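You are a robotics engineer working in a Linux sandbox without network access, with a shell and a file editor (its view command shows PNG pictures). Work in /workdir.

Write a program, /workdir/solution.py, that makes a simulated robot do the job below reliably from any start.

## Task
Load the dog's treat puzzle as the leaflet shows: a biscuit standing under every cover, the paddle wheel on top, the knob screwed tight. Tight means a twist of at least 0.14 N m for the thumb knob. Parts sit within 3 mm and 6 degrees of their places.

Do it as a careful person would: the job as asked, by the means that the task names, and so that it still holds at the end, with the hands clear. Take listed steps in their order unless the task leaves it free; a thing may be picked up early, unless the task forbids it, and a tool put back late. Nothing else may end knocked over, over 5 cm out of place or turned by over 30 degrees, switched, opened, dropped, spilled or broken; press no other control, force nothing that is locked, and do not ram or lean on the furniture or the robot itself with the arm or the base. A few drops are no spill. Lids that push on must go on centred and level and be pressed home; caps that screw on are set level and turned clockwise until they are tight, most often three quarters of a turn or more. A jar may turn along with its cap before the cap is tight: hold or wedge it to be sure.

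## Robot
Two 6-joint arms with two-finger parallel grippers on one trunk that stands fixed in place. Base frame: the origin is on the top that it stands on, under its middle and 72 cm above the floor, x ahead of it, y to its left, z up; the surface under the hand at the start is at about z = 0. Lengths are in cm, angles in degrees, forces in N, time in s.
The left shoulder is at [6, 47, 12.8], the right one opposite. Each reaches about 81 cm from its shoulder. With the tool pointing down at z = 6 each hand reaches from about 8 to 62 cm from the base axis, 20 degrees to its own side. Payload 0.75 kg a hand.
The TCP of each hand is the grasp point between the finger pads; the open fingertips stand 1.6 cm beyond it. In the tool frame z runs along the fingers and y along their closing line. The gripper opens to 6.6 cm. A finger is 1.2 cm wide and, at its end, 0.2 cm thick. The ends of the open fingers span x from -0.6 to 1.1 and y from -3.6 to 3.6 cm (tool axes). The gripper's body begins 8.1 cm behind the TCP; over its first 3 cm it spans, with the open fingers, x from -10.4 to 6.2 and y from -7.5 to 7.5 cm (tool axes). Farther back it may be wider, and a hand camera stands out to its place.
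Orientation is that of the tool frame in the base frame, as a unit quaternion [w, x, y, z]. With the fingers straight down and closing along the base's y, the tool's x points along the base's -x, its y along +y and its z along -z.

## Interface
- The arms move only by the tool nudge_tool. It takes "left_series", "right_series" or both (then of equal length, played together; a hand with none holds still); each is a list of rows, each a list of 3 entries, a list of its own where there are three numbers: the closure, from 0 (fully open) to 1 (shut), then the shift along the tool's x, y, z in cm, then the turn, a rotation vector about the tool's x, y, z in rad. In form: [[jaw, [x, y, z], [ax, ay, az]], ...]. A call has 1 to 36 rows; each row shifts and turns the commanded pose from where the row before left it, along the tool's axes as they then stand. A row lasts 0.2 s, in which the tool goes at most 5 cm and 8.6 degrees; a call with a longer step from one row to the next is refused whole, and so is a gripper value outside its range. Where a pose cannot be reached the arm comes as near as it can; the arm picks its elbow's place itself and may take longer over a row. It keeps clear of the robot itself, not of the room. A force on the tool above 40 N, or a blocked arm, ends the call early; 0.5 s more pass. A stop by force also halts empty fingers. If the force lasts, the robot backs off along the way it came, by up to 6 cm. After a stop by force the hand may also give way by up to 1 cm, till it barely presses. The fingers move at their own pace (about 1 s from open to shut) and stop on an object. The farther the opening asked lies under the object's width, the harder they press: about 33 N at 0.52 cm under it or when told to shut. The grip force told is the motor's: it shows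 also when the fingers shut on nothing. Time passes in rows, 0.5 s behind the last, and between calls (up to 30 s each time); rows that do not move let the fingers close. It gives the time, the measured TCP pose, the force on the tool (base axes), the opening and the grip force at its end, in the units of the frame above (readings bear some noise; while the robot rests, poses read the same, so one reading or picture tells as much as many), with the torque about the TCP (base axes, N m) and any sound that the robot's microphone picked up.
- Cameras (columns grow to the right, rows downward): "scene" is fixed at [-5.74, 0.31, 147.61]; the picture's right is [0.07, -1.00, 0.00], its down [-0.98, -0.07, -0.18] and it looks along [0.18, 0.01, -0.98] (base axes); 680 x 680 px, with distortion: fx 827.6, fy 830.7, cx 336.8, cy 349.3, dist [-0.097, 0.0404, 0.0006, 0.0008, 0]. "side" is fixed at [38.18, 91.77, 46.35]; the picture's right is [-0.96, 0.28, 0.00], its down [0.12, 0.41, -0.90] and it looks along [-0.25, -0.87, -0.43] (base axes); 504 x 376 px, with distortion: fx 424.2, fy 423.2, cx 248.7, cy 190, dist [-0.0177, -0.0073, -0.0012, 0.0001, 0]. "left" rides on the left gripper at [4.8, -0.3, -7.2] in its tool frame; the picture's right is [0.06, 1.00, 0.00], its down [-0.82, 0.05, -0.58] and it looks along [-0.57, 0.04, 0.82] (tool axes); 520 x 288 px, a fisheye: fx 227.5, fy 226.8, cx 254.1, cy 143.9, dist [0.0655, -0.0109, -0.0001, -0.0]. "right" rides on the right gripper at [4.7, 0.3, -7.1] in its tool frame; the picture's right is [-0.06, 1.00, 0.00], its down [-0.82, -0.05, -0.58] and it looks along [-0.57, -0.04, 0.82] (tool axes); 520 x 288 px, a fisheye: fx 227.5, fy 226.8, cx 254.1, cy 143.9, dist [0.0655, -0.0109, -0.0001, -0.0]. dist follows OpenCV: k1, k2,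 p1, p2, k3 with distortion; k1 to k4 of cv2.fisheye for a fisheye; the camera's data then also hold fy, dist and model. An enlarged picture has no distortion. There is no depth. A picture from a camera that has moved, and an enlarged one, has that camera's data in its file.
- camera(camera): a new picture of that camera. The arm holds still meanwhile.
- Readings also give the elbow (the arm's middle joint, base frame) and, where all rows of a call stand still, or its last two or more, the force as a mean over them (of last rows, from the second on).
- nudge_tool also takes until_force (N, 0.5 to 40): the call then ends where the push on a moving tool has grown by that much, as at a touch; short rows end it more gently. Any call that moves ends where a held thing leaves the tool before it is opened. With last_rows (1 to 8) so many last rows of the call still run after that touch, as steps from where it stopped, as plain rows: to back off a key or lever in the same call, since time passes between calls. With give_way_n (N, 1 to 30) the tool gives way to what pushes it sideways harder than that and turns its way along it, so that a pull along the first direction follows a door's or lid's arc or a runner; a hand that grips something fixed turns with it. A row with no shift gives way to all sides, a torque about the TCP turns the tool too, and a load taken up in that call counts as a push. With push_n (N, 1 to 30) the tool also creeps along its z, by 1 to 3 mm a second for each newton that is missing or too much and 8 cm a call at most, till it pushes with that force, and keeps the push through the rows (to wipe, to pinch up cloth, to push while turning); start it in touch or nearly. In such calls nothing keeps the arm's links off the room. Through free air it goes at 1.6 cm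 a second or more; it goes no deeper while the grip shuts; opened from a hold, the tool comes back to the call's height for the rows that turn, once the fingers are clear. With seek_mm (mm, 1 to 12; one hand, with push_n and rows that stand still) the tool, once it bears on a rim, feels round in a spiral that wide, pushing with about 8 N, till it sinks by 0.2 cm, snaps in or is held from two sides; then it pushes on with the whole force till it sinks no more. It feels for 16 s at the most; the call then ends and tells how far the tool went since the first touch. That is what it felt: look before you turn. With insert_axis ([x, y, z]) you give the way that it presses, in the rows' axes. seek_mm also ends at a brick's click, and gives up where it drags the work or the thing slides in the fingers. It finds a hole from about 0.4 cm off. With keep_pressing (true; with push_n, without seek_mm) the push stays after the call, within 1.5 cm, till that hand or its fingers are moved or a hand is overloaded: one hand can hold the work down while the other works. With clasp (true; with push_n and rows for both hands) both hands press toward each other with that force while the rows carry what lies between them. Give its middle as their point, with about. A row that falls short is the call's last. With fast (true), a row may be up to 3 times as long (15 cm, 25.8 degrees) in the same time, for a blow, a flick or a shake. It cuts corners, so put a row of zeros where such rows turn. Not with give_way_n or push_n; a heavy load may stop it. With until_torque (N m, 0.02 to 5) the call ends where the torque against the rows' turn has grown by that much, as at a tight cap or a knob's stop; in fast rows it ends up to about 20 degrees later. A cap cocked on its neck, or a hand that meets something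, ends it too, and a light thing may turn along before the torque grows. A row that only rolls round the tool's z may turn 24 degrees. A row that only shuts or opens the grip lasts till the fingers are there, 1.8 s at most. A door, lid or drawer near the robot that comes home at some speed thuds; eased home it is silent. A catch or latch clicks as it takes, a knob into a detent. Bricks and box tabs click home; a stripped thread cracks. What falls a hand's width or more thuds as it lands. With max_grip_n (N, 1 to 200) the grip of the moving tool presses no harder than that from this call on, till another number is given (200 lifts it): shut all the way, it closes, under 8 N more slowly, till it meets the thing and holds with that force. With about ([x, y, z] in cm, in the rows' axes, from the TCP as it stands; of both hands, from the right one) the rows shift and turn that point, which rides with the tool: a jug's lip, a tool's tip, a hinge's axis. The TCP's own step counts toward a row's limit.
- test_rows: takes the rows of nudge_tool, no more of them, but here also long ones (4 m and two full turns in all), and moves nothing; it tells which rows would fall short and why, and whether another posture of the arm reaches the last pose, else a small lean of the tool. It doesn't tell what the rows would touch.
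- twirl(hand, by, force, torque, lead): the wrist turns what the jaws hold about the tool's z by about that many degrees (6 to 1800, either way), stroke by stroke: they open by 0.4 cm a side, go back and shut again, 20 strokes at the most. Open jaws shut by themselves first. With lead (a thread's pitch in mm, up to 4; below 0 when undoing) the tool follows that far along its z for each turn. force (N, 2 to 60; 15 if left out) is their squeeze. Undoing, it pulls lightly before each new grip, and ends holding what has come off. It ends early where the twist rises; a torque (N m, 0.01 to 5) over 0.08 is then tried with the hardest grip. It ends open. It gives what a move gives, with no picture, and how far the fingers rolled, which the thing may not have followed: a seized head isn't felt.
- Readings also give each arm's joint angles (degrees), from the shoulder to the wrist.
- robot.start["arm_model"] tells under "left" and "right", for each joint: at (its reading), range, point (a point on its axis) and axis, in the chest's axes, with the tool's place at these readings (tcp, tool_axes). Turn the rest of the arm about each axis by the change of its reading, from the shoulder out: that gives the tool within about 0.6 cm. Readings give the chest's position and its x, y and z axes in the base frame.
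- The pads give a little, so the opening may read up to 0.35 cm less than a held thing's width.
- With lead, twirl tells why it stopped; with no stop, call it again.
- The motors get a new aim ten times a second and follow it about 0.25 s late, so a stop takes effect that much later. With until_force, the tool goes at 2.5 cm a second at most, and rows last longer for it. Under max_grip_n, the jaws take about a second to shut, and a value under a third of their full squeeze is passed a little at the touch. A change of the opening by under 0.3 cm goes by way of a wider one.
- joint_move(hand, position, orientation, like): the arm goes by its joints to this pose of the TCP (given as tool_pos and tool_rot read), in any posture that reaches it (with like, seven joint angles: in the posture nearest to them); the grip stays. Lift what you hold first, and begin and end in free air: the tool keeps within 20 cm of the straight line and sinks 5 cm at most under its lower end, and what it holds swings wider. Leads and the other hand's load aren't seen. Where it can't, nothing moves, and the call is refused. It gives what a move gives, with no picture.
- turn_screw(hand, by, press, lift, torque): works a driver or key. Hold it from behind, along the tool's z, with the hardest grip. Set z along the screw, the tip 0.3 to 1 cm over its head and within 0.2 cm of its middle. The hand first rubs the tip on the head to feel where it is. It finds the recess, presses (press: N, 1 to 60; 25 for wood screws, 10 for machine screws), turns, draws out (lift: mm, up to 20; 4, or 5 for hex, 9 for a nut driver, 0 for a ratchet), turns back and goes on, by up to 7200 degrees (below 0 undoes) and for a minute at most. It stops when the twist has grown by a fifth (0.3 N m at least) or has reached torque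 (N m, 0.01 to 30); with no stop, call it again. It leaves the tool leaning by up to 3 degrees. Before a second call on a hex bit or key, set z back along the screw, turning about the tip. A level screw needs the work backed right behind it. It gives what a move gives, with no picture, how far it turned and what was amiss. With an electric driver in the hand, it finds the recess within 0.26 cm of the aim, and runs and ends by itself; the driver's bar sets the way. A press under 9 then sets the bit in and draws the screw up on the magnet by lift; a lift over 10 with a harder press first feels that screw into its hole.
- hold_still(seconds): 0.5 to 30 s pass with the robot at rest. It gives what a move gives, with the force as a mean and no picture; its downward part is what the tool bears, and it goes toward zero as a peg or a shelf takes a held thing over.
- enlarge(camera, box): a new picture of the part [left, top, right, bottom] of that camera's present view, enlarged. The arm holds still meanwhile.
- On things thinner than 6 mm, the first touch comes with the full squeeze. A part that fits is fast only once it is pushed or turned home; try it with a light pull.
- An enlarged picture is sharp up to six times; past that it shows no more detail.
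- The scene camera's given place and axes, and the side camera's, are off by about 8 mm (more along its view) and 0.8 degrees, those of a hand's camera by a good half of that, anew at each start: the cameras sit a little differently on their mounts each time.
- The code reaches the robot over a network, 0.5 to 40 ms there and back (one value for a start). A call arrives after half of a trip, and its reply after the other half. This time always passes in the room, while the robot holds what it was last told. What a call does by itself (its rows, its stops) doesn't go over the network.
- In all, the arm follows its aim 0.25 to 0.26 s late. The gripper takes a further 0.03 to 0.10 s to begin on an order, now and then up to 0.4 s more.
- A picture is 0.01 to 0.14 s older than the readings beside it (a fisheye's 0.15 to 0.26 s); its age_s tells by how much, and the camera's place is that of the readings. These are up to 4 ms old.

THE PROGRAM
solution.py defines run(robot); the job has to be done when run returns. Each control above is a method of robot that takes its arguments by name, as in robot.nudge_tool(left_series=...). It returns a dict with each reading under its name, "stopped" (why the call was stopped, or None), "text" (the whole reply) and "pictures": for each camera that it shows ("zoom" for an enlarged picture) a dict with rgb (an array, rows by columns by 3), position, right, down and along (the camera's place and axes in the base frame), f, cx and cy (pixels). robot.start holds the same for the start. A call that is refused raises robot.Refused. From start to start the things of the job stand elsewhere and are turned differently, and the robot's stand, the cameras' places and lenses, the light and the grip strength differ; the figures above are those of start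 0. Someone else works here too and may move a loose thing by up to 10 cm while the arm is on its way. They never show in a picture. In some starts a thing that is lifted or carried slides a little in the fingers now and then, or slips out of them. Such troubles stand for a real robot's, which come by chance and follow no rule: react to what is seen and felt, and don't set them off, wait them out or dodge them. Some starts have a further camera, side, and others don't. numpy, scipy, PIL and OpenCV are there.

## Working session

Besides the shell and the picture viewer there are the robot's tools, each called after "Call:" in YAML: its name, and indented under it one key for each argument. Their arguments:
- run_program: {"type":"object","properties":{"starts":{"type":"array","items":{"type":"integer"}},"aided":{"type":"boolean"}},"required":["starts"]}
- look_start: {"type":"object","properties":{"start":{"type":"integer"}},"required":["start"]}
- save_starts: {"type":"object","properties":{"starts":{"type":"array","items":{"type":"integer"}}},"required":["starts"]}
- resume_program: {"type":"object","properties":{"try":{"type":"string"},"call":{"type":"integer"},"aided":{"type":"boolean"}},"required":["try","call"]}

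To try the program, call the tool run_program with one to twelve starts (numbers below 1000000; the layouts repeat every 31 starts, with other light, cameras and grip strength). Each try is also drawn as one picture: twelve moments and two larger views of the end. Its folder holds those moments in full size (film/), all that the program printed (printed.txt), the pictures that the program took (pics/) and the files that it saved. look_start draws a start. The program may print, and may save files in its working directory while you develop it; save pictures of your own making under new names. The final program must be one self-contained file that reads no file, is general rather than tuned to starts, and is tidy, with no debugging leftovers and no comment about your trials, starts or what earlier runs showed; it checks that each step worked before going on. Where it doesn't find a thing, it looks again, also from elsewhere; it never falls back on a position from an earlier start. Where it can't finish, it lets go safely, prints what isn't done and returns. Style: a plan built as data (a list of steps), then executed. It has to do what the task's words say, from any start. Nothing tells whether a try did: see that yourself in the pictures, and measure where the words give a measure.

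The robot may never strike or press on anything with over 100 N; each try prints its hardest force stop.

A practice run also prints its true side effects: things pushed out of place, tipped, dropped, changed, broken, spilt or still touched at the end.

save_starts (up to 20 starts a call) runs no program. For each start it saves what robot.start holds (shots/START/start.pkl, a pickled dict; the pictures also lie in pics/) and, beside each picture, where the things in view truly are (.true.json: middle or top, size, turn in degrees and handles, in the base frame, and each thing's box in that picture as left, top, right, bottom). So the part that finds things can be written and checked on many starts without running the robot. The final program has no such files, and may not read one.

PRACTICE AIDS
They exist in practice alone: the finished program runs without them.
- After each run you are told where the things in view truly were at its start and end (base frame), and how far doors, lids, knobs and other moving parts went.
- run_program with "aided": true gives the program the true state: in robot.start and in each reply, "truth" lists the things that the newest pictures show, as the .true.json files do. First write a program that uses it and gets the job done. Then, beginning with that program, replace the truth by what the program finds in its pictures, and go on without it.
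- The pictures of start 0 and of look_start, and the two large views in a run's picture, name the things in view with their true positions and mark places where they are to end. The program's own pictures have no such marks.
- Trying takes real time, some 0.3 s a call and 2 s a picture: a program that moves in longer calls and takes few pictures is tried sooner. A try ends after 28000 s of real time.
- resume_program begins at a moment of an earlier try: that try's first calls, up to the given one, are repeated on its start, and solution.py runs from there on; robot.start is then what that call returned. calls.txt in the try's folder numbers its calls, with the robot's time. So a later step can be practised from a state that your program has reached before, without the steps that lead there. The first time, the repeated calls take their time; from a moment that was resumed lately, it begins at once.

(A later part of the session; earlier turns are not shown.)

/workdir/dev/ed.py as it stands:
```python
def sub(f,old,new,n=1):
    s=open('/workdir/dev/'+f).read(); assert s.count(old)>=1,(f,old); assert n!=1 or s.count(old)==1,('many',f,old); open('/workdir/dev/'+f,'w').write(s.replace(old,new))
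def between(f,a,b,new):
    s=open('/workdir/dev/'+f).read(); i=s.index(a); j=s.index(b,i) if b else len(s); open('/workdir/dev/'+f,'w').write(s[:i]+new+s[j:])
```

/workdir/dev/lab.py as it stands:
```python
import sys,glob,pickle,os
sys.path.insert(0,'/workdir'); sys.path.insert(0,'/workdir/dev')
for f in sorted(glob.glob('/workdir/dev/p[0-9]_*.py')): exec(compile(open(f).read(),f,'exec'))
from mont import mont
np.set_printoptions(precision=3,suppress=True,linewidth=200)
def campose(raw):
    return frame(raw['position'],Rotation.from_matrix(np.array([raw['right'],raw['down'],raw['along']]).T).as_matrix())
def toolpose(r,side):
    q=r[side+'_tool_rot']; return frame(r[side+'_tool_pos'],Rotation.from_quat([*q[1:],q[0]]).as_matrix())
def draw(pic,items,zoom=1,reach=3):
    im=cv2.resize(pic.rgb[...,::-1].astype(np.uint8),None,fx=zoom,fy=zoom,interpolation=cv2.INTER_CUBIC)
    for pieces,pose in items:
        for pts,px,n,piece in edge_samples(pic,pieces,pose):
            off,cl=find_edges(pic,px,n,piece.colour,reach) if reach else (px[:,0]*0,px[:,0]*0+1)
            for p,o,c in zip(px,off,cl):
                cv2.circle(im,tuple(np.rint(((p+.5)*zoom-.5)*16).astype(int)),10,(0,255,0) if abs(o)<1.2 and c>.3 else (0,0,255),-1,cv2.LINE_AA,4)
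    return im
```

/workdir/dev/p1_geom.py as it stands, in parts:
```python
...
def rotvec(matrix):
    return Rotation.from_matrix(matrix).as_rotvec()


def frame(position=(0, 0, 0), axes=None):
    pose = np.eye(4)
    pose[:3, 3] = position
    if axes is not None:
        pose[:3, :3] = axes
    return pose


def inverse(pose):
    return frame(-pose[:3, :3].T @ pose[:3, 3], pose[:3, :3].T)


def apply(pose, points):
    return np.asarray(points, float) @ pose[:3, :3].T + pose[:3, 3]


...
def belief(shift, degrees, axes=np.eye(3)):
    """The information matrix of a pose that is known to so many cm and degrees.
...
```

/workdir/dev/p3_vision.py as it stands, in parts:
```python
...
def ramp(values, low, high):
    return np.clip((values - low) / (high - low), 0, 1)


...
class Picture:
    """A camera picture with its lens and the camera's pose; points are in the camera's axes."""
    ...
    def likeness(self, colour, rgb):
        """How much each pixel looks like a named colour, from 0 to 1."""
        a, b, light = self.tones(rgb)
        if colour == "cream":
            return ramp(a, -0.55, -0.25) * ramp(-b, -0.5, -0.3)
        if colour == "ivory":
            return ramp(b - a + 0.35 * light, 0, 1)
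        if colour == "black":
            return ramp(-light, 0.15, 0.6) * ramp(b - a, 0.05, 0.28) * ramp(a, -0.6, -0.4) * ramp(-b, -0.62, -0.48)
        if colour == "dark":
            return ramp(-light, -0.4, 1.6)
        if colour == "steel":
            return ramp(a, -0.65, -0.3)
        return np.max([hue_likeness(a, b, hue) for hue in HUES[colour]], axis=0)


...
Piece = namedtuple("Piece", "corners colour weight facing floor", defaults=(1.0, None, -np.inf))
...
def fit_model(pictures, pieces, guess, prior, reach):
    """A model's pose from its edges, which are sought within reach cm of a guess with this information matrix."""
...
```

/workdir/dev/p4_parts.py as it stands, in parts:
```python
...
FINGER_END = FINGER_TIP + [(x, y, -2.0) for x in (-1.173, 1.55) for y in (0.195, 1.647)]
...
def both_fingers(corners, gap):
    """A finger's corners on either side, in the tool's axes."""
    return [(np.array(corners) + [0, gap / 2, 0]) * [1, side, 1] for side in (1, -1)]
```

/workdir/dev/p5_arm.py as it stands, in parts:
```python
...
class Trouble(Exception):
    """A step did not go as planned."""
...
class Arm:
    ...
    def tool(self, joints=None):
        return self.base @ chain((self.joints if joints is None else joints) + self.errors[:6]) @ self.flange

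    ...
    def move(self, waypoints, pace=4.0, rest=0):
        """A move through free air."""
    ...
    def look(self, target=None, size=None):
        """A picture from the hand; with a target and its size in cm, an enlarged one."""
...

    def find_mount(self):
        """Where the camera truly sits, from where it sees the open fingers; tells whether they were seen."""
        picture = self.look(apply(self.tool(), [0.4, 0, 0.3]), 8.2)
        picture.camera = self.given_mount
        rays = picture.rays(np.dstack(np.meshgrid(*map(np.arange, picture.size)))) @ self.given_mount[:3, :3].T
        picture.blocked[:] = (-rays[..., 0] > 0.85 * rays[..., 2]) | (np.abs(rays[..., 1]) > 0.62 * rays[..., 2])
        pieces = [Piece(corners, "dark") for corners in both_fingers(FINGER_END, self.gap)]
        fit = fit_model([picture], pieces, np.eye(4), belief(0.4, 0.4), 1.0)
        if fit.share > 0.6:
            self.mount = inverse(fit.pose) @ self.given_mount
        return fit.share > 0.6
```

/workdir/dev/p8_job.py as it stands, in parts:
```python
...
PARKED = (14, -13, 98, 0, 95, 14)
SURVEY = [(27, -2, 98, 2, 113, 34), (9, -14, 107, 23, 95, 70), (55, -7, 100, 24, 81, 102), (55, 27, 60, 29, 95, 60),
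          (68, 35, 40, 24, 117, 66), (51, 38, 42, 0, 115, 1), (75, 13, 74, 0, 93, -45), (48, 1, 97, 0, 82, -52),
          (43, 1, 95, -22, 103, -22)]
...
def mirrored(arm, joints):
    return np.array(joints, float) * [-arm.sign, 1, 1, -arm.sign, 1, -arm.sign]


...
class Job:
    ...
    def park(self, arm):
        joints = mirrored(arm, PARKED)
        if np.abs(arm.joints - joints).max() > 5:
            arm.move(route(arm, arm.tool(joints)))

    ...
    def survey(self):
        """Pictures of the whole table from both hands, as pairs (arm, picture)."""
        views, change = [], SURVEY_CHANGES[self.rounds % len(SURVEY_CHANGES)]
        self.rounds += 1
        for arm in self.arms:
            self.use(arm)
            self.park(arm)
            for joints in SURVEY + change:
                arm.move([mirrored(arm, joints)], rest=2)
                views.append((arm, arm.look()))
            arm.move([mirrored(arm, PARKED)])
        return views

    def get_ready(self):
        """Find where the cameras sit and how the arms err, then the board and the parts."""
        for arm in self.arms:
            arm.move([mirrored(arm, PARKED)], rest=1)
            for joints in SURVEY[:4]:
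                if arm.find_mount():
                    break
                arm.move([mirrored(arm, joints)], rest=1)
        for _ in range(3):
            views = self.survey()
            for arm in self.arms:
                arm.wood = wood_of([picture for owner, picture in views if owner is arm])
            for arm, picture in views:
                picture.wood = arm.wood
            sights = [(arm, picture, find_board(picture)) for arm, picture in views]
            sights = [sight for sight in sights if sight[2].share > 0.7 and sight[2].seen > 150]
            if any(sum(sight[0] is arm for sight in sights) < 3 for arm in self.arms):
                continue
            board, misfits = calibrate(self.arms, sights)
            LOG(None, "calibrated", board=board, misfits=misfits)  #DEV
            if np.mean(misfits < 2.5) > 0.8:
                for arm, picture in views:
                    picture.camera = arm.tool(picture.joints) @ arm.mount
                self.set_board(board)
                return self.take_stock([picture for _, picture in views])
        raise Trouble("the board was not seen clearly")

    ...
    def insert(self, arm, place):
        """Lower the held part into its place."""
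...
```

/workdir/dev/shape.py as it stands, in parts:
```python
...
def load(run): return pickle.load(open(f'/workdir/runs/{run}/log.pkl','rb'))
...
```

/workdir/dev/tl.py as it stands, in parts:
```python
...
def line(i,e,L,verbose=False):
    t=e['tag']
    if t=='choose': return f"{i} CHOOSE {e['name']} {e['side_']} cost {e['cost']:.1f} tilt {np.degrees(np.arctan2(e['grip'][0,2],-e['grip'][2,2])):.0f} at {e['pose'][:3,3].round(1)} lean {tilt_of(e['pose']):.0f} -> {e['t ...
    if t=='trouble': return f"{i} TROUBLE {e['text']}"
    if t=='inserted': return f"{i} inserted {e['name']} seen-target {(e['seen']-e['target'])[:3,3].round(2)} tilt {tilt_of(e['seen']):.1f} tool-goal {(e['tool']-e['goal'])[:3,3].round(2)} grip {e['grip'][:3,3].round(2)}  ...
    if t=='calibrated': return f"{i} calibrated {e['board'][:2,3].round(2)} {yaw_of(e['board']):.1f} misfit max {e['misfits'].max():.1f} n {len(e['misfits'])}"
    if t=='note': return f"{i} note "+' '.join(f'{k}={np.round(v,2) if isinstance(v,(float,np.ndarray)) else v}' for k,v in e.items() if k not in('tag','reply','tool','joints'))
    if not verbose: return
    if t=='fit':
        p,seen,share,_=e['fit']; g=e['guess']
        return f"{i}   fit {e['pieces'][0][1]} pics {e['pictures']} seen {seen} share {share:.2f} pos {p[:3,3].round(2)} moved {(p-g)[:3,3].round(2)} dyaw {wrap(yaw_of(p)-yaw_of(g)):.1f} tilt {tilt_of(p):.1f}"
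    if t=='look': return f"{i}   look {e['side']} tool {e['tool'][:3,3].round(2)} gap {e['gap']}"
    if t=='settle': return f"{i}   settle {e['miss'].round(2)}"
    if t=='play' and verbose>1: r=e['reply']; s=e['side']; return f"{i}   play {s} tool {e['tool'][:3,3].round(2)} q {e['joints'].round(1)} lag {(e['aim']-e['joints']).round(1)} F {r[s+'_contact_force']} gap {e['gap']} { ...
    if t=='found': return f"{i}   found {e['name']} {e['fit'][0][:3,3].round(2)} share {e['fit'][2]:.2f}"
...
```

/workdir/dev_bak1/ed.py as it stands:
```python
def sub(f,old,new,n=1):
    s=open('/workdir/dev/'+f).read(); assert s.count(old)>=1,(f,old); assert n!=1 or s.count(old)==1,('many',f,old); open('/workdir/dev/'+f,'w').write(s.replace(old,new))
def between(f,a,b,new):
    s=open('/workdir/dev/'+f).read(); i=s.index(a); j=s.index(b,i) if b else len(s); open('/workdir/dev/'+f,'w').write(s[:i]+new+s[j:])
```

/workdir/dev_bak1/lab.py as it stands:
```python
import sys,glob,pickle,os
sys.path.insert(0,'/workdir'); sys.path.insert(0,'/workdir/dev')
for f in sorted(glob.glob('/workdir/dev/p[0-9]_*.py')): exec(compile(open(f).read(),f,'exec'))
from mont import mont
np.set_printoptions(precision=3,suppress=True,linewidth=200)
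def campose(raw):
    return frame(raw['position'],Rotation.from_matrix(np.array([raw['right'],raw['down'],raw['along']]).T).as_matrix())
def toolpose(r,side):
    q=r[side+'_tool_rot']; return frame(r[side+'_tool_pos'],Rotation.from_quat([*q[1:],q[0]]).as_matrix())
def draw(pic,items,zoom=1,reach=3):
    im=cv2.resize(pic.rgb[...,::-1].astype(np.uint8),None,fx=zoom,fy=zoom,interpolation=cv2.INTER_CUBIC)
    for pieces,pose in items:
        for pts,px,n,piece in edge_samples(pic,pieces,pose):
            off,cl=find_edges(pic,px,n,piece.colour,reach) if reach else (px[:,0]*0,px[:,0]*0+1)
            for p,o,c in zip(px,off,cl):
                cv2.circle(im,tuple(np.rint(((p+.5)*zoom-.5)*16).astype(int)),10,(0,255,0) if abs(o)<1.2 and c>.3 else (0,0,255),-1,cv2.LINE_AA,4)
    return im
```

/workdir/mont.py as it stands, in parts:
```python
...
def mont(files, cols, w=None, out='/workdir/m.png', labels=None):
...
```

```bash
cd /workdir/dev; export OMP_NUM_THREADS=1 OPENBLAS_NUM_THREADS=1; python3 tl.py 020_start11 | grep -v " note " | cut -c1-150 | sed 's/inserted //;s/seen-target//;s/tool-goal//' | head -50; python3 - <<'E'
from tl import *
for n in (11,12,13,14,15,17):
    L=load(f'020_start{n}'); e=[e for e in L if e['tag']=='look']
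    for s in ('left','right'):
        m=[x for x in e if x['side']==s]
        print(n,s,(m[0]['mount'][:3,3]).round(2),(m[-1]['mount'][:3,3]).round(2),m[-1]['errors'].round(1))
E
```

```text
81 calibrated [31.72 -3.  ] 89.5 misfit max 1.9 n 12
122 CHOOSE biscuit left cost 0.0 tilt 0 at [21.  33.7 -0.1] lean 0 -> [24.5  1.3] relay False
147 biscuit  [ 0.04 -0.1   0.37] tilt 0.1  [ 0.08 -0.13  0.38] grip [0.48 0.02 3.17] t 95
155 CHOOSE biscuit right cost 0.0 tilt 0 at [12.9 -7.4  0. ] lean 0 -> [ 31.6 -11.4] relay False
160 TROUBLE the biscuit is no longer where it was
238 CHOOSE biscuit right cost 0.0 tilt 0 at [ 10.8 -13.7  -0.2] lean 0 -> [ 31.7 -11.4] relay False
263 biscuit  [-0.02  0.04  0.91] tilt 0.6  [-0.04 -0.04  0.89] grip [ 0.5  -0.34  3.07] t 190
281 biscuit  [-0.02  0.12  0.88] tilt 0.2  [-0.03  0.05  0.89] grip [ 0.49 -0.34  3.07] t 202
295 biscuit  [0.12 0.06 0.83] tilt 0.3  [-0.07 -0.    0.82] grip [ 0.5  -0.34  3.06] t 210
315 biscuit  [-0.07  0.01  0.94] tilt 0.2  [ 0.11 -0.06  0.93] grip [ 0.5  -0.34  3.06] t 224
339 biscuit  [0.02 0.19 0.83] tilt 0.6  [ 0.04 -0.01  0.82] grip [ 0.49 -0.35  3.06] t 242
353 biscuit  [ 0.02 -0.08  0.89] tilt 0.3  [0.   0.02 0.88] grip [ 0.49 -0.35  3.07] t 250
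355 TROUBLE the biscuit does not go into its place
460 CHOOSE biscuit right cost 0.0 tilt 0 at [ 11.9 -11.   -0.3] lean 0 -> [ 31.7 -11.4] relay False
480 TROUBLE the biscuit is not seen in the hand
569 CHOOSE biscuit right cost 0.0 tilt 0 at [12.5 -8.  -0. ] lean 0 -> [ 31.7 -11.4] relay False
600 biscuit  [0.01 0.06 0.69] tilt 0.2  [-0.02 -0.02  0.69] grip [ 0.44 -0.35  3.2 ] t 447
624 biscuit  [-0.    0.16  0.24] tilt 0.8  [0.01 0.1  0.74] grip [ 0.46 -0.33  3.7 ] t 464
632 CHOOSE biscuit right cost 0.0 tilt -8 at [14.5  9.  -0.1] lean 0 -> [39.  -7.1] relay False
658 biscuit  [-0.12 -0.07  0.79] tilt 0.3  [-0.13 -0.07  0.76] grip [ 0.85 -0.35  2.99] t 491
674 biscuit  [-0.02  0.03  0.92] tilt 0.4  [-0.04 -0.04  0.91] grip [ 0.84 -0.36  3.  ] t 501
694 biscuit  [0.25 0.07 0.96] tilt 0.8  [0.06 0.05 0.95] grip [ 0.84 -0.36  2.99] t 515
714 biscuit  [-0.09  0.07  0.96] tilt 0.3  [0.06 0.03 0.91] grip [ 0.84 -0.36  2.99] t 529
738 biscuit  [0.12 0.09 0.91] tilt 0.4  [ 0.09 -0.12  0.88] grip [ 0.84 -0.37  3.  ] t 547
758 biscuit  [-0.01 -0.07  0.69] tilt 0.5  [-0.02  0.06  0.68] grip [ 0.84 -0.37  3.  ] t 562
760 TROUBLE the biscuit does not go into its place
845 CHOOSE biscuit right cost 0.0 tilt -8 at [12.1  8.1 -0.1] lean 0 -> [39.  -7.2] relay False
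867 TROUBLE the biscuit is not seen in the hand
971 CHOOSE biscuit left cost 0.0 tilt -8 at [15.4  8.1 -0.2] lean 0 -> [39.   1.2] relay False
1010 biscuit  [-0.12 -0.12  0.93] tilt 0.4  [-0.09 -0.13  0.91] grip [0.43 0.02 2.92] t 786
1018 CHOOSE biscuit right cost 0.1 tilt 0 at [24.7  1.4  2. ] lean 0 -> [39.  -7.2] relay False
1050 biscuit  [0.04 0.12 0.35] tilt 0.1  [0.   0.05 0.35] grip [ 0.5  -0.33  3.66] t 820
1058 CHOOSE biscuit right cost 0.5 tilt 24 at [ 7.9  0.3 -0.1] lean 0 -> [24.5 -7. ] relay False
1076 TROUBLE the biscuit is not seen in the hand
1165 CHOOSE biscuit right cost 0.0 tilt 0 at [12.1  1.3 -0.1] lean 0 -> [24.4 -7.1] relay False
1183 TROUBLE the biscuit is not seen in the hand
1267 CHOOSE biscuit right cost 0.0 tilt 0 at [12.2 -1.5  0. ] lean 0 -> [24.4 -7.1] relay False
1293 biscuit  [-0.01  0.08  0.78] tilt 0.2  [-0.01  0.    0.75] grip [ 0.34 -0.34  3.34] t 1029
1317 biscuit  [-0.09  0.05  0.57] tilt 0.3  [-0.12 -0.03  0.56] grip [ 0.33 -0.34  3.35] t 1047
1325 CHOOSE biscuit left cost 0.0 tilt 0 at [30.9 39.1 -0.3] lean 0 -> [24.5  1.3] relay False
1365 biscuit  [-0.12  0.02  0.4 ] tilt 0.6  [-0.04 -0.05  0.41] grip [0.38 0.04 3.06] t 1089
1373 CHOOSE biscuit left cost 0.8 tilt 24 at [47.3  5.8 -0.2] lean 0 -> [31.8  5.4] relay False
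1400 biscuit  [-0.09  0.03  0.52] tilt 0.3  [-0.02 -0.08  0.49] grip [-0.4   0.02  2.78] t 1117
1408 CHOOSE round cover right cost 0.0 tilt 0 at [ 37.8 -27.3  -0.2] lean 0 -> [ 31.6 -11.4] relay False
1433 round cover  [ 0.09 -0.03  0.29] tilt 1.2  [ 0.1  -0.05  0.27] grip [ 0.65 -0.38  2.93] t 1146
1441 CHOOSE hexagonal cover right cost 0.0 tilt 0 at [ 27.1 -20.7  -0.1] lean 0 -> [24.4 -7.1] relay False
1459 TROUBLE the hexagonal cover is not seen in the hand
1546 CHOOSE hexagonal cover right cost 0.0 tilt 0 at [ 18.7 -20.3  -0.1] lean 0 -> [24.4 -7.1] relay False
1564 TROUBLE the hexagonal cover is not seen in the hand
1645 CHOOSE hexagonal cover right cost 0.0 tilt 0 at [ 18.4 -14.1   0.1] lean 0 -> [24.4 -7.1] relay False
11 left [ 4.75 -0.23 -7.2 ] [ 4.68 -0.75 -7.45] [-0.1 -0.1  0.1 -1.4 -0.6  4.9 -0.   0.1 -0.1 -0.   0.1 -0.  -0.3 -0.2]
11 right [ 4.9   0.33 -7.05] [ 4.31  0.18 -7.07] [-0.3 -0.6  0.6  0.2  0.8  4.9  0.  -0.1 -0.   0.3  0.4 -0.8 -0.3 -0.2]
12 left [ 4.74 -0.33 -7.19] [ 4.19 -0.06 -6.57] [-0.8 -0.1  0.3  1.9 -1.6  1.9 -0.  -0.1 -0.2 -0.  -0.  -0.   0.4  0.1]
12 right [ 4.69  0.26 -7.11] [ 4.97 -0.55 -7.62] [ 0.5  0.   0.3 -1.5 -0.6  2.2  0.   0.1 -0.2 -0.   0.  -0.   0.1 -0. ]
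13 left [ 4.73 -0.26 -7.2 ] [ 4.74 -0.21 -7.26] [-0.2 -0.2 -0.1  1.1  1.2 -2.1 -0.1  0.1 -0.2 -0.   0.1 -0.  -0.5  0.1]
13 right [ 4.77  0.34 -7.08] [ 5.84 -0.23 -7.57] [-0.8 -0.4  0.3  2.9  0.4 -0.9  0.1 -0.1 -0.1  0.1  0.1 -0.1  0.2 -0.1]
14 left [ 4.68 -0.26 -7.21] [ 4.74 -0.07 -6.87] [ 0.6 -0.1 -0.2 -1.5  0.7  1.8  0.1  0.1 -0.2 -0.1  0.   0.  -0.2  0. ]
14 right [ 4.77  0.37 -7.13] [ 4.19  0.43 -6.47] [ 0.5 -0.2  0.2 -1.2 -0.9  1.9 -0.1 -0.1 -0.1  0.   0.2 -0.   0.1  0. ]
15 left [ 4.8  -0.23 -7.18] [ 4.55 -0.6  -7.28] [ 1.2  0.1 -0.3 -2.9  0.7  2.7 -0.   0.3  0.   0.   0.   0.  -0.2 -0.2]
15 right [ 4.8   0.28 -7.09] [ 4.16  0.32 -6.68] [-1.4 -0.3  0.3  4.1 -0.5 -1.4  0.  -0.3 -0.3  0.1  0.1  0.   0.  -0.3]
17 left [ 4.45 -0.29 -6.81] [ 5.09 -0.36 -8.25] [ 0.7 -0.4  0.5 -0.9  0.5  2.6  0.   0.2 -0.1 -0.   0.  -0.1 -0.2 -0.1]
17 right [ 4.67  0.32 -7.09] [ 4.41  0.06 -6.64] [-0.3 -0.2  0.3  3.  -1.4  0.6 -0.  -0.2 -0.2 -0.   0.1 -0.1 -0.2 -0.1]
```

```bash
cd /workdir/dev; export OMP_NUM_THREADS=1 OPENBLAS_NUM_THREADS=1; python3 tl.py 020_start11 0 9 1 | cut -c1-200;  python3 tl.py 020_start13 0 9 1 | cut -c1-200; python3 tl.py 020_start11 show 560 2 2 5
```

```text
2   look left tool [34.19 39.81 25.62] gap 6.59
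3   fit dark pics [2] seen 154 share 0.97 pos [0.08 0.52 0.26] moved [0.08 0.52 0.26] dyaw -0.1 tilt 0.1
5   look right tool [ 34.4  -39.89  25.55] gap 6.59
6   fit dark pics [5] seen 119 share 0.74 pos [0.6  0.11 0.03] moved [0.6  0.11 0.03] dyaw 0.4 tilt 0.1
8   look left tool [28.16 35.07 22.35] gap 6.59
2   look left tool [34.13 39.94 25.62] gap 6.59
3   fit dark pics [2] seen 153 share 1.00 pos [-0.03 -0.1   0.05] moved [-0.03 -0.1   0.05] dyaw 0.3 tilt 0.2
5   look right tool [ 34.38 -39.91  25.6 ] gap 6.59
6   fit dark pics [5] seen 125 share 1.00 pos [-1.07  0.59  0.49] moved [-1.07  0.59  0.49] dyaw -0.3 tilt 0.1
8   look left tool [28.03 35.2  22.13] gap 6.59
```

View /workdir/m.png

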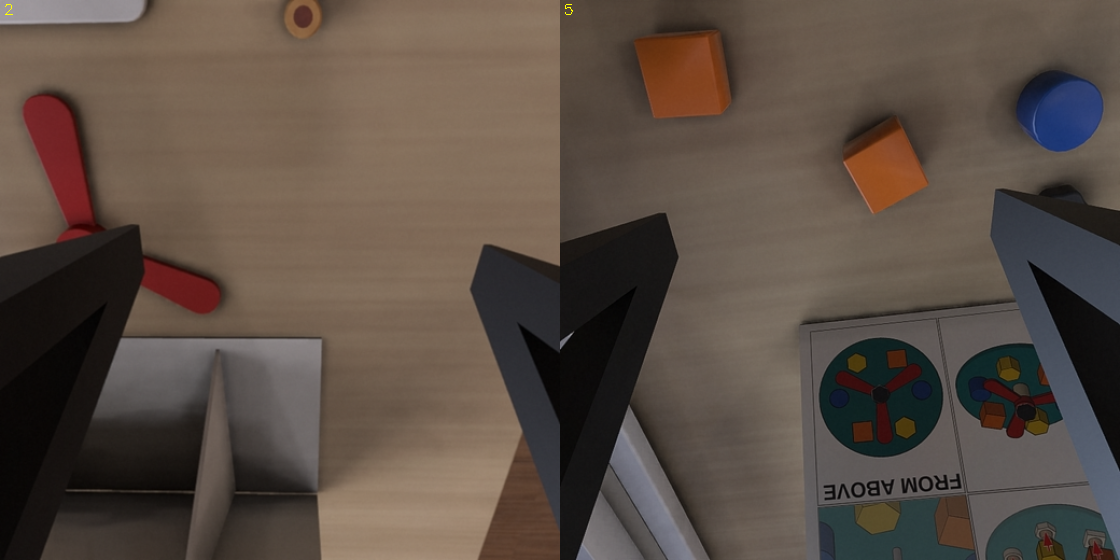

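```bash
cd /workdir/dev; export OMP_NUM_THREADS=1 OPENBLAS_NUM_THREADS=1; cat > mk_mount.py <<'E'
from shape import *
out=[]
for d in sorted(glob.glob('/workdir/runs/0[12]*')):
    run=os.path.basename(d)
    if run<'015' or not os.path.exists(d+'/log.pkl'): continue
    L=load(run)
    for i,e in enumerate(L[:14]):
        if e['tag']=='look' and e['raw'].get('model')!='fisheye': out.append((run,{k:e[k] for k in('raw','mount','gap','side','wood')}))
pickle.dump(out,open('/workdir/dev/sur/mounts.pk','wb')); print(len(out))
E
python3 mk_mount.py; cat > t_mount.py <<'E'
from shape import *
D=pickle.load(open('/workdir/dev/sur/mounts.pk','rb')); ims=[]; lab=[]
for run,e in D:
    raw=dict(e['raw']); raw['rgb']=cv2.imdecode(raw['rgb'],1); p=Picture(raw); p.camera=M=e['mount']
    rays=p.rays(np.dstack(np.meshgrid(*map(np.arange,p.size))))@M[:3,:3].T
    p.blocked[:]=(-rays[...,0]>.85*rays[...,2])|(np.abs(rays[...,1])>.62*rays[...,2]); out=[]
    for col in sys.argv[1:]:
        pcs=[Piece(c,col) for c in both_fingers(FINGER_END,e['gap'])]
        f=fit_model([p],pcs,np.eye(4),belief(.4,.4),1.0); out.append('%s %d %.2f %s'%(col,f.seen,f.share,f.pose[:3,3].round(2)))
    print(run[4:].ljust(8),e['side'][0],' | '.join(out)); ims.append(cv2.resize(draw(p,[(pcs,inverse(M)@f.pose)]),(170,170),interpolation=cv2.INTER_AREA)); lab.append(run[9:]+e['side'][0])
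mont(ims,8,labels=lab)
E
python3 t_mount.py any dark
```

```text
34
start0   l any 139 1.00 [-0.11 -0.08 -0.32] | dark 139 1.00 [-0.11 -0.08 -0.32]
start0   r any 152 1.00 [ 0.02 -0.42  0.26] | dark 152 1.00 [ 0.02 -0.42  0.26]
start1   l any 161 0.99 [-0.17  0.23  0.74] | dark 158 0.98 [-0.17  0.23  0.74]
start1   r any 148 0.99 [-0.54  0.34  0.71] | dark 147 0.99 [-0.54  0.34  0.71]
start5   l any 146 0.99 [-0.04  0.26 -0.05] | dark 146 0.99 [-0.04  0.26 -0.05]
start5   r any 136 1.00 [ 0.18 -0.66 -0.29] | dark 136 1.00 [ 0.18 -0.66 -0.29]
start9   l any 154 1.00 [-0.07  0.04  0.25] | dark 154 1.00 [-0.07  0.04  0.25]
start9   r any 172 1.00 [ 0.11 -0.04  0.86] | dark 172 1.00 [ 0.11 -0.04  0.86]
start10  l any 155 0.99 [ 0.21 -0.01 -0.01] | dark 156 1.00 [ 0.21 -0.01 -0.01]
start10  r any 170 0.99 [ 0.42 -0.24  0.58] | dark 95 0.60 [ 0.75  0.04 -0.25]
start10  r any 171 1.00 [ 0.42 -0.24  0.58] | dark 95 0.60 [ 0.75  0.04 -0.25]
start10  r any 88 0.55 [ 0.36 -0.25  0.22] | dark 88 0.55 [ 0.37 -0.25  0.27]
start2   l any 166 0.99 [ 0.14 -0.2   0.53] | dark 168 1.00 [ 0.14 -0.2   0.53]
start2   r any 152 0.99 [-0.14  0.44  0.49] | dark 144 0.94 [-0.14  0.44  0.49]
start4   l any 133 1.00 [ 0.45 -0.01 -1.09] | dark 133 1.00 [ 0.45 -0.01 -1.09]
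start4   r any 136 1.00 [ 0.01  0.22 -0.32] | dark 136 1.00 [ 0.01  0.22 -0.32]
start6   l any 141 1.00 [ 0.13 -0.05 -0.56] | dark 141 1.00 [ 0.13 -0.05 -0.56]
start6   r any 163 1.00 [0.03 0.34 0.7 ] | dark 163 1.00 [0.03 0.34 0.7 ]
start7   l any 101 0.77 [-0.72 -0.1   0.09] | dark 144 1.00 [-1.04  0.18  0.98]
start7   r any 148 1.00 [-0.28 -0.07  0.28] | dark 148 1.00 [-0.28 -0.07  0.28]
start8   l any 154 0.97 [ 0.47  0.02 -0.13] | dark 155 0.97 [ 0.47  0.02 -0.13]
start8   r any 126 0.76 [ 0.82  0.12 -0.22] | dark 117 0.71 [ 0.82  0.12 -0.22]
start11  l any 159 1.00 [0.08 0.52 0.26] | dark 154 0.97 [0.08 0.52 0.26]
start11  r any 123 0.77 [0.6  0.11 0.03] | dark 119 0.74 [0.6  0.11 0.03]
start12  l any 150 1.00 [ 0.54 -0.27 -0.62] | dark 149 0.99 [ 0.54 -0.27 -0.62]
start12  r any 113 0.82 [ 0.    0.54 -0.37] | dark 149 0.98 [-0.3   0.84  0.5 ]
start13  l any 153 1.00 [-0.03 -0.1   0.05] | dark 153 1.00 [-0.03 -0.1   0.05]
start13  r any 67 0.56 [-0.7   0.35 -0.17] | dark 125 1.00 [-1.07  0.59  0.49]
start14  l any 141 1.00 [-0.06 -0.22 -0.34] | dark 140 0.99 [-0.06 -0.22 -0.34]
start14  r any 140 0.99 [ 0.57 -0.04 -0.66] | dark 141 0.99 [ 0.57 -0.04 -0.66]
start15  l any 156 0.97 [0.24 0.34 0.09] | dark 154 0.96 [0.24 0.34 0.09]
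start15  r any 153 1.00 [ 0.65 -0.02 -0.4 ] | dark 151 0.99 [ 0.65 -0.02 -0.4 ]
start17  l any 102 0.68 [-0.27  0.29  0.42] | dark 162 1.00 [-0.67  0.04  1.42]
start17  r any 142 1.00 [ 0.26  0.27 -0.45] | dark 142 1.00 [ 0.26  0.27 -0.45]
```

View /workdir/m.png

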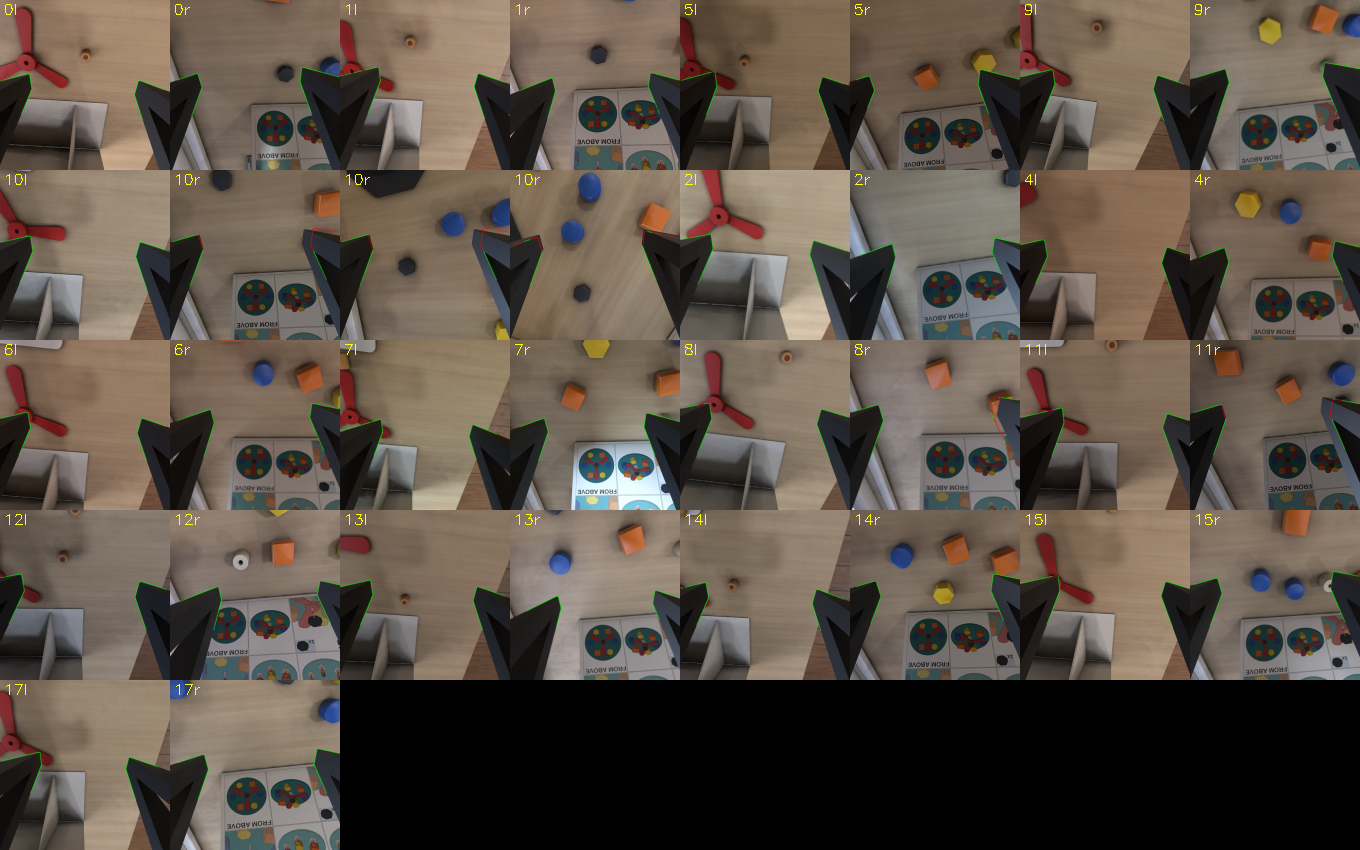

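```bash
cd /workdir/dev; export OMP_NUM_THREADS=1 OPENBLAS_NUM_THREADS=1; cat > /tmp/e4.py <<'E'
import sys; sys.path.insert(0,'/workdir/dev')
from ed import *
sub('p3_vision.py','''        if colour == "steel":''','''        if colour == "glossy":
            return np.maximum(ramp(-light, 0.3, 1.2), ramp(b - a, 0.3, 0.55))
        if colour == "steel":''')
E
python3 /tmp/e4.py; python3 t_mount.py glossy | awk '{printf "%s %s %s %s; ", $1,$2,$4,$5} END{print ""}'; cat > v.py <<'E'
from shape import *
import time
D=pickle.load(open('/workdir/dev/sur/mounts.pk','rb'))
for run,e in D:
    raw=dict(e['raw']); raw['rgb']=cv2.imdecode(raw['rgb'],1); p=Picture(raw); p.camera=M=e['mount']
    rays=p.rays(np.dstack(np.meshgrid(*map(np.arange,p.size))))@M[:3,:3].T
    p.blocked[:]=(-rays[...,0]>.85*rays[...,2])|(np.abs(rays[...,1])>.62*rays[...,2]); out=[]; t=time.time()
    fits=[fit_model([p],[Piece(c,col) for c in both_fingers(FINGER_END,e['gap'])],frame(s*np.array([-.5,0,.8])),belief(.5,.4),1.0) for s in (0,1,-1) for col in('dark','glossy','any')]
    b=max(fits,key=lambda f:f.share)
    print(run[4:].ljust(8),e['side'][0],' '.join('%.2f'%f.share for f in fits),b.pose[:3,3].round(2),np.degrees(rotvec(b.pose[:3,:3])).round(1),'spread',np.ptp([f.pose[:3,3] for f in fits if f.share>.9] or [0],axis=0).max().round(2),'%.1fs'%(time.time()-t))
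E
python3 v.py
```

```text
start0 l 139 1.00; start0 r 152 1.00; start1 l 158 0.98; start1 r 147 0.99; start5 l 146 0.99; start5 r 136 1.00; start9 l 154 1.00; start9 r 172 1.00; start10 l 156 1.00; start10 r 170 0.99; start10 r 171 1.00; start10 r 159 0.93; start2 l 167 1.00; start2 r 153 1.00; start4 l 133 1.00; start4 r 136 1.00; start6 l 141 1.00; start6 r 163 1.00; start7 l 143 0.99; start7 r 148 1.00; start8 l 154 0.97; start8 r 150 0.96; start11 l 158 0.99; start11 r 166 0.95; start12 l 150 1.00; start12 r 137 0.90; start13 l 153 1.00; start13 r 125 1.00; start14 l 140 0.99; start14 r 141 1.00; start15 l 156 0.97; start15 r 152 0.99; start17 l 162 1.00; start17 r 140 0.99; 
start0   l 1.00 1.00 1.00 1.00 1.00 1.00 1.00 1.00 1.00 [-0.11 -0.08 -0.32] [ 0.  -0.2  0.3] spread 0.0 0.6s
start0   r 1.00 1.00 1.00 1.00 1.00 1.00 1.00 1.00 0.72 [ 0.02 -0.42  0.26] [0.  0.3 0.1] spread 0.0 0.6s
start1   l 0.98 0.98 0.99 0.98 0.98 0.99 0.98 0.98 0.77 [-0.17  0.23  0.74] [-0.3  0.   0.5] spread 0.0 0.6s
start1   r 0.99 0.99 0.99 0.99 0.99 0.99 0.99 0.99 0.63 [-0.54  0.34  0.71] [-0.1 -0.1  0. ] spread 0.0 0.6s
start5   l 0.99 0.99 0.99 0.99 0.99 0.99 0.99 0.99 0.99 [-0.04  0.26 -0.05] [ 0.1  0.1 -0.4] spread 0.0 0.6s
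start5   r 1.00 1.00 1.00 0.71 0.71 0.69 1.00 1.00 0.59 [ 0.18 -0.66 -0.29] [0.1 0.  0.1] spread 0.0 0.6s
start9   l 1.00 1.00 1.00 1.00 1.00 1.00 1.00 1.00 1.00 [-0.07  0.04  0.25] [-0.1 -0.   0.1] spread 0.0 0.6s
start9   r 1.00 1.00 1.00 1.00 1.00 1.00 1.00 1.00 0.80 [ 0.11 -0.04  0.86] [ 0.1  0.1 -0.3] spread 0.0 0.6s
start10  l 1.00 1.00 0.99 1.00 1.00 0.99 1.00 1.00 0.99 [ 0.21 -0.01 -0.01] [ 0.1 -0.   0.2] spread 0.0 0.7s
start10  r 0.60 0.99 0.64 0.99 0.99 0.10 0.60 0.99 0.66 [ 0.42 -0.24  0.58] [-0.  -0.2  0.4] spread 0.0 0.6s
start10  r 0.60 1.00 1.00 1.00 1.00 0.11 0.60 1.00 0.66 [ 0.42 -0.24  0.58] [-0.  -0.2  0.4] spread 0.0 0.6s
start10  r 0.70 0.93 0.55 0.93 0.93 0.55 0.55 0.94 0.98 [ 0.42 -0.23  0.57] [-0.  -0.2  0.4] spread 0.0 0.6s
start2   l 1.00 1.00 0.99 1.00 1.00 0.99 0.60 1.00 0.61 [ 0.14 -0.2   0.53] [0.2 0.2 0.4] spread 0.0 0.6s
start2   r 0.94 1.00 0.99 0.94 1.00 0.99 0.65 1.00 0.55 [-0.14  0.44  0.49] [-0.  -0.1 -0.1] spread 0.0 0.6s
start4   l 1.00 1.00 1.00 1.00 1.00 1.00 1.00 1.00 1.00 [ 0.45 -0.01 -1.1 ] [-0.1  0.1  0.3] spread 0.0 0.6s
start4   r 1.00 1.00 1.00 1.00 1.00 1.00 1.00 1.00 1.00 [ 0.01  0.22 -0.32] [-0.1  0.  -0.2] spread 0.0 0.6s
start6   l 1.00 1.00 1.00 1.00 1.00 1.00 1.00 1.00 1.00 [ 0.13 -0.05 -0.56] [ 0.1 -0.1 -0. ] spread 0.0 0.6s
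start6   r 1.00 1.00 1.00 0.99 0.99 1.00 1.00 1.00 0.66 [0.03 0.34 0.71] [-0.2 -0.  -0.2] spread 0.0 0.6s
start7   l 1.00 0.99 0.74 1.00 0.99 0.99 0.72 0.71 0.60 [-1.05  0.18  0.98] [-0.1 -0.3  0.2] spread 0.0 0.6s
start7   r 1.00 1.00 1.00 1.00 1.00 1.00 1.00 1.00 1.00 [-0.28 -0.07  0.28] [-0.1  0.   0.2] spread 0.0 0.6s
start8   l 0.97 0.97 0.97 0.97 0.97 0.97 0.97 0.97 0.97 [ 0.47  0.02 -0.13] [0.3 0.2 0. ] spread 0.0 0.6s
start8   r 0.95 0.96 0.75 0.38 0.40 0.24 0.95 0.95 0.99 [ 0.95  0.26 -0.66] [-0.1  0.2 -0. ] spread 0.0 0.6s
start11  l 0.97 0.99 1.00 0.97 0.99 1.00 0.97 0.99 1.00 [0.08 0.52 0.26] [ 0.1  0.1 -0. ] spread 0.0 0.6s
start11  r 0.74 0.95 0.78 0.93 0.97 0.14 0.75 0.96 0.77 [ 0.31 -0.21  0.98] [ 0.3  0.1 -0.6] spread 0.0 0.6s
start12  l 0.99 1.00 1.00 0.40 0.39 0.44 0.99 1.00 1.00 [ 0.54 -0.27 -0.62] [-0.1  0.   0.2] spread 0.0 0.6s
start12  r 0.98 0.92 0.82 0.98 0.65 0.46 0.61 0.69 0.40 [-0.3   0.84  0.5 ] [-0.2 -0.1 -0.1] spread 0.0 0.6s
start13  l 1.00 1.00 1.00 1.00 1.00 1.00 1.00 1.00 1.00 [-0.03 -0.1   0.05] [ 0.2 -0.1  0.3] spread 0.0 0.6s
start13  r 1.00 1.00 0.55 1.00 1.00 1.00 0.41 0.34 0.43 [-1.07  0.59  0.49] [ 0.1  0.  -0.2] spread 0.0 0.6s
start14  l 0.99 0.99 1.00 0.99 0.99 1.00 0.99 0.99 1.00 [-0.06 -0.22 -0.34] [ 0.1 -0.   0.2] spread 0.0 0.7s
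start14  r 0.99 1.00 0.99 0.99 1.00 0.99 0.99 1.00 0.99 [ 0.57 -0.04 -0.66] [-0.1  0.  -0.1] spread 0.0 0.7s
start15  l 0.96 0.97 0.97 0.96 0.97 0.97 0.96 0.97 0.97 [0.24 0.34 0.09] [ 0.2 -0.1  0. ] spread 0.0 0.8s
start15  r 0.99 0.99 0.99 0.99 0.99 1.00 0.99 0.99 0.99 [ 0.65 -0.02 -0.4 ] [-0.2  0.2  0.1] spread 0.0 0.7s
start17  l 1.00 1.00 0.71 1.00 1.00 0.99 1.00 1.00 0.73 [-0.67  0.04  1.43] [ 0.2 -0.2 -0.1] spread 0.0 0.6s
start17  r 1.00 0.99 1.00 0.65 0.69 0.52 1.00 0.99 1.00 [ 0.26  0.27 -0.45] [-0.2 -0.   0.2] spread 0.0 0.6s
```

```bash
cd /workdir/dev; export OMP_NUM_THREADS=1 OPENBLAS_NUM_THREADS=1; cat > /tmp/e5.py <<'E'
import sys; sys.path.insert(0,'/workdir/dev')
from ed import *
between('p5_arm.py','    def find_mount',None,'''    def fit_fingers(self):
        """Where the camera sees the open fingers, in the tool's axes as the robot gives them."""
        picture = self.look(apply(self.tool(), [0.4, 0, 0.3]), 8.8)
        picture.camera = self.given_mount
        rays = picture.rays(np.dstack(np.meshgrid(*map(np.arange, picture.size)))) @ self.given_mount[:3, :3].T
        picture.blocked[:] = (-rays[..., 0] > 0.85 * rays[..., 2]) | (np.abs(rays[..., 1]) > 0.66 * rays[..., 2])
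        fingers = both_fingers(FINGER_END, self.gap)
        fits = [fit_model([picture], [Piece(corners, colour) for corners in fingers], frame(depth * self.given_mount[:3, 2]), belief(0.5, 0.4), 1.0)
                for colour in ("glossy", "dark") for depth in (0, 1, -1)]
        return max(fits, key=lambda fit: fit.share)
''')
sub('p8_job.py','''        for arm in self.arms:
            arm.move([mirrored(arm, PARKED)], rest=1)
            for joints in SURVEY[:4]:
                if arm.find_mount():
                    break
                arm.move([mirrored(arm, joints)], rest=1)
''','''        for arm in self.arms:
            self.find_mount(arm)
''')
sub('p8_job.py','''    def get_ready(self):''','''    def find_mount(self, arm):
        """Find where the hand's camera truly sits; glare on the fingers calls for another posture."""
        fits = []
        for joints in (PARKED, *SURVEY[:4]):
            arm.move([mirrored(arm, joints)], rest=1)
            fits.append(arm.fit_fingers())
            if fits[-1].share > 0.92:
                break
        best = max(fits, key=lambda fit: fit.share)
        if best.share < 0.7:
            raise Trouble(f"the {arm.side} camera does not show its fingers")
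        arm.mount = inverse(best.pose) @ arm.given_mount
        self.park(arm)

    def get_ready(self):''')
E
python3 /tmp/e5.py; python3 tl.py 020_start13 | grep -v " note " | cut -c1-150 | sed 's/inserted //;s/seen-target//;s/tool-goal//' | sed -n '14,62p'
```

```text
350 CHOOSE round cover right cost 0.0 tilt 0 at [ 36.9 -46.9  -0.1] lean 0 -> [35.  -9.7] relay False
389 round cover  [ 0.21 -0.01  0.63] tilt 3.1  [0.23 0.1  0.54] grip [ 0.71 -0.05  2.74] t 319
404 round cover  [ 0.24 -0.05  0.33] tilt 1.6  [ 0.15 -0.11  0.27] grip [ 0.65 -0.02  2.72] t 329
429 round cover  [0.15 0.02 0.33] tilt 0.6  [-0.07 -0.06  0.29] grip [ 0.64 -0.01  2.72] t 350
452 round cover  [ 0.17 -0.02  0.41] tilt 0.6  [ 0.27 -0.01  0.37] grip [ 0.69 -0.03  2.67] t 367
475 round cover  [0.22 0.   0.46] tilt 1.1  [ 0.2  -0.17  0.4 ] grip [ 0.68 -0.02  2.62] t 385
494 round cover  [0.11 0.06 0.33] tilt 1.7  [0.05 0.15 0.28] grip [ 0.65 -0.02  2.6 ] t 399
496 TROUBLE the round cover does not go into its place
581 CHOOSE round cover right cost 0.0 tilt 0 at [ 34.6 -39.9  -0.1] lean 0 -> [35.  -9.8] relay False
611 round cover  [0.27 0.07 0.49] tilt 1.4  [ 0.18 -0.02  0.49] grip [ 0.3  -0.02  2.91] t 502
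630 round cover  [0.24 0.1  0.45] tilt 1.1  [0.18 0.03 0.42] grip [ 0.3  -0.02  2.9 ] t 516
649 round cover  [ 0.11 -0.03  0.36] tilt 0.6  [-0.12 -0.08  0.34] grip [ 0.3  -0.02  2.9 ] t 530
670 round cover  [ 0.17 -0.04  0.38] tilt 0.7  [ 0.28 -0.07  0.36] grip [ 0.32 -0.03  2.88] t 547
689 round cover  [ 0.16 -0.    0.46] tilt 0.7  [ 0.1  -0.21  0.45] grip [ 0.32 -0.03  2.88] t 561
704 round cover  [ 0.32 -0.04  0.64] tilt 1.8  [0.23 0.09 0.61] grip [ 0.3  -0.03  2.88] t 571
706 TROUBLE the round cover does not go into its place
791 CHOOSE round cover right cost 0.0 tilt 0 at [ 28.2 -40.   -0. ] lean 0 -> [35.  -9.8] relay False
819 round cover  [ 0.15 -0.01  0.32] tilt 1.2  [ 0.09 -0.05  0.29] grip [ 0.42 -0.02  2.99] t 677
842 round cover  [0.13 0.05 0.31] tilt 0.6  [ 0.08 -0.02  0.3 ] grip [ 0.41 -0.03  3.01] t 695
867 round cover  [0.16 0.02 0.35] tilt 0.3  [-0.06 -0.03  0.32] grip [ 0.41 -0.03  3.01] t 715
896 round cover  [ 0.17 -0.05  0.39] tilt 0.9  [ 0.25 -0.1   0.35] grip [ 0.42 -0.03  3.  ] t 740
921 round cover  [ 0.09 -0.03  0.3 ] tilt 0.8  [ 0.05 -0.19  0.26] grip [ 0.45 -0.02  2.97] t 760
936 round cover  [0.22 0.01 0.32] tilt 1.0  [0.17 0.09 0.28] grip [ 0.45 -0.03  2.99] t 770
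938 TROUBLE the round cover does not go into its place
1021 CHOOSE round cover right cost 0.0 tilt 0 at [ 34.8 -39.7  -0. ] lean 0 -> [35.  -9.8] relay False
1051 round cover  [0.21 0.06 0.41] tilt 2.0  [ 0.18 -0.02  0.36] grip [ 0.23 -0.02  2.7 ] t 871
1072 round cover  [0.15 0.06 0.48] tilt 1.5  [0.07 0.01 0.43] grip [ 0.21 -0.03  2.7 ] t 888
1093 round cover  [0.19 0.02 0.5 ] tilt 1.7  [-0.05 -0.05  0.41] grip [ 0.2  -0.03  2.69] t 904
1112 round cover  [ 0.21 -0.12  0.39] tilt 1.2  [ 0.33 -0.16  0.3 ] grip [ 0.22 -0.03  2.65] t 918
1135 round cover  [ 0.11 -0.01  0.32] tilt 1.2  [ 0.09 -0.22  0.28] grip [ 0.22 -0.04  2.66] t 936
1154 round cover  [ 0.19 -0.08  0.35] tilt 1.6  [0.13 0.04 0.29] grip [ 0.21 -0.04  2.65] t 950
1156 TROUBLE the round cover does not go into its place
1241 CHOOSE round cover right cost 0.0 tilt 0 at [ 28.3 -40.1  -0.1] lean 0 -> [35.  -9.8] relay False
1267 round cover  [0.21 0.03 0.35] tilt 1.2  [ 0.16 -0.04  0.31] grip [ 0.32 -0.03  2.84] t 1052
1284 round cover  [0.15 0.05 0.4 ] tilt 0.5  [ 0.1  -0.01  0.4 ] grip [ 0.31 -0.03  2.84] t 1064
1299 round cover  [0.21 0.04 0.33] tilt 0.8  [-0.05  0.01  0.32] grip [ 0.31 -0.04  2.84] t 1075
1314 round cover  [0.05 0.02 0.29] tilt 1.2  [ 0.17 -0.02  0.23] grip [ 0.31 -0.04  2.81] t 1085
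1322 CHOOSE hexagonal cover right cost 0.0 tilt 0 at [  9.4 -15.7  -0. ] lean 0 -> [27.9 -5.3] relay False
1350 hexagonal cover  [0.24 0.05 0.5 ] tilt 0.5  [ 0.19 -0.03  0.47] grip [ 0.42 -0.01  2.98] t 1115
1375 hexagonal cover  [0.07 0.09 0.24] tilt 0.5  [0.04 0.07 0.23] grip [ 0.42 -0.01  2.98] t 1135
1383 CHOOSE square cover right cost 0.1 tilt -8 at [ 33.7 -32.5  -0.1] lean 0 -> [28.3  3.1] relay False
1409 square cover  [0.26 0.24 0.56] tilt 0.6  [0.22 0.19 0.49] grip [ 0.68 -0.    2.86] t 1164
1434 square cover  [0.18 0.14 0.24] tilt 0.7  [0.13 0.09 0.21] grip [ 0.7  -0.01  2.85] t 1184
1442 CHOOSE square cover right cost 0.3 tilt 8 at [ 26.8 -20.1   0. ] lean 0 -> [42.3 -6.1] relay False
1472 square cover  [-0.    0.14  0.23] tilt 0.3  [ 0.02 -0.01  0.22] grip [ 0.28 -0.01  2.75] t 1216
1480 CHOOSE hexagonal cover right cost 1.0 tilt -24 at [ 23.8 -33.3  -0.1] lean 0 -> [42.9  2.4] relay False
1514 hexagonal cover  [ 0.12 -0.06  0.23] tilt 1.0  [ 0.13 -0.03  0.15] grip [ 1.57 -0.02  2.66] t 1254
1522 CHOOSE round cover right cost 1.0 tilt 32 at [ 15.2 -35.4  -0. ] lean 0 -> [35.7  6.9] relay False
1550 round cover  [0.13 0.03 0.28] tilt 0.2  [ 0.13 -0.09  0.28] grip [-0.58 -0.01  2.78] t 1286
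```

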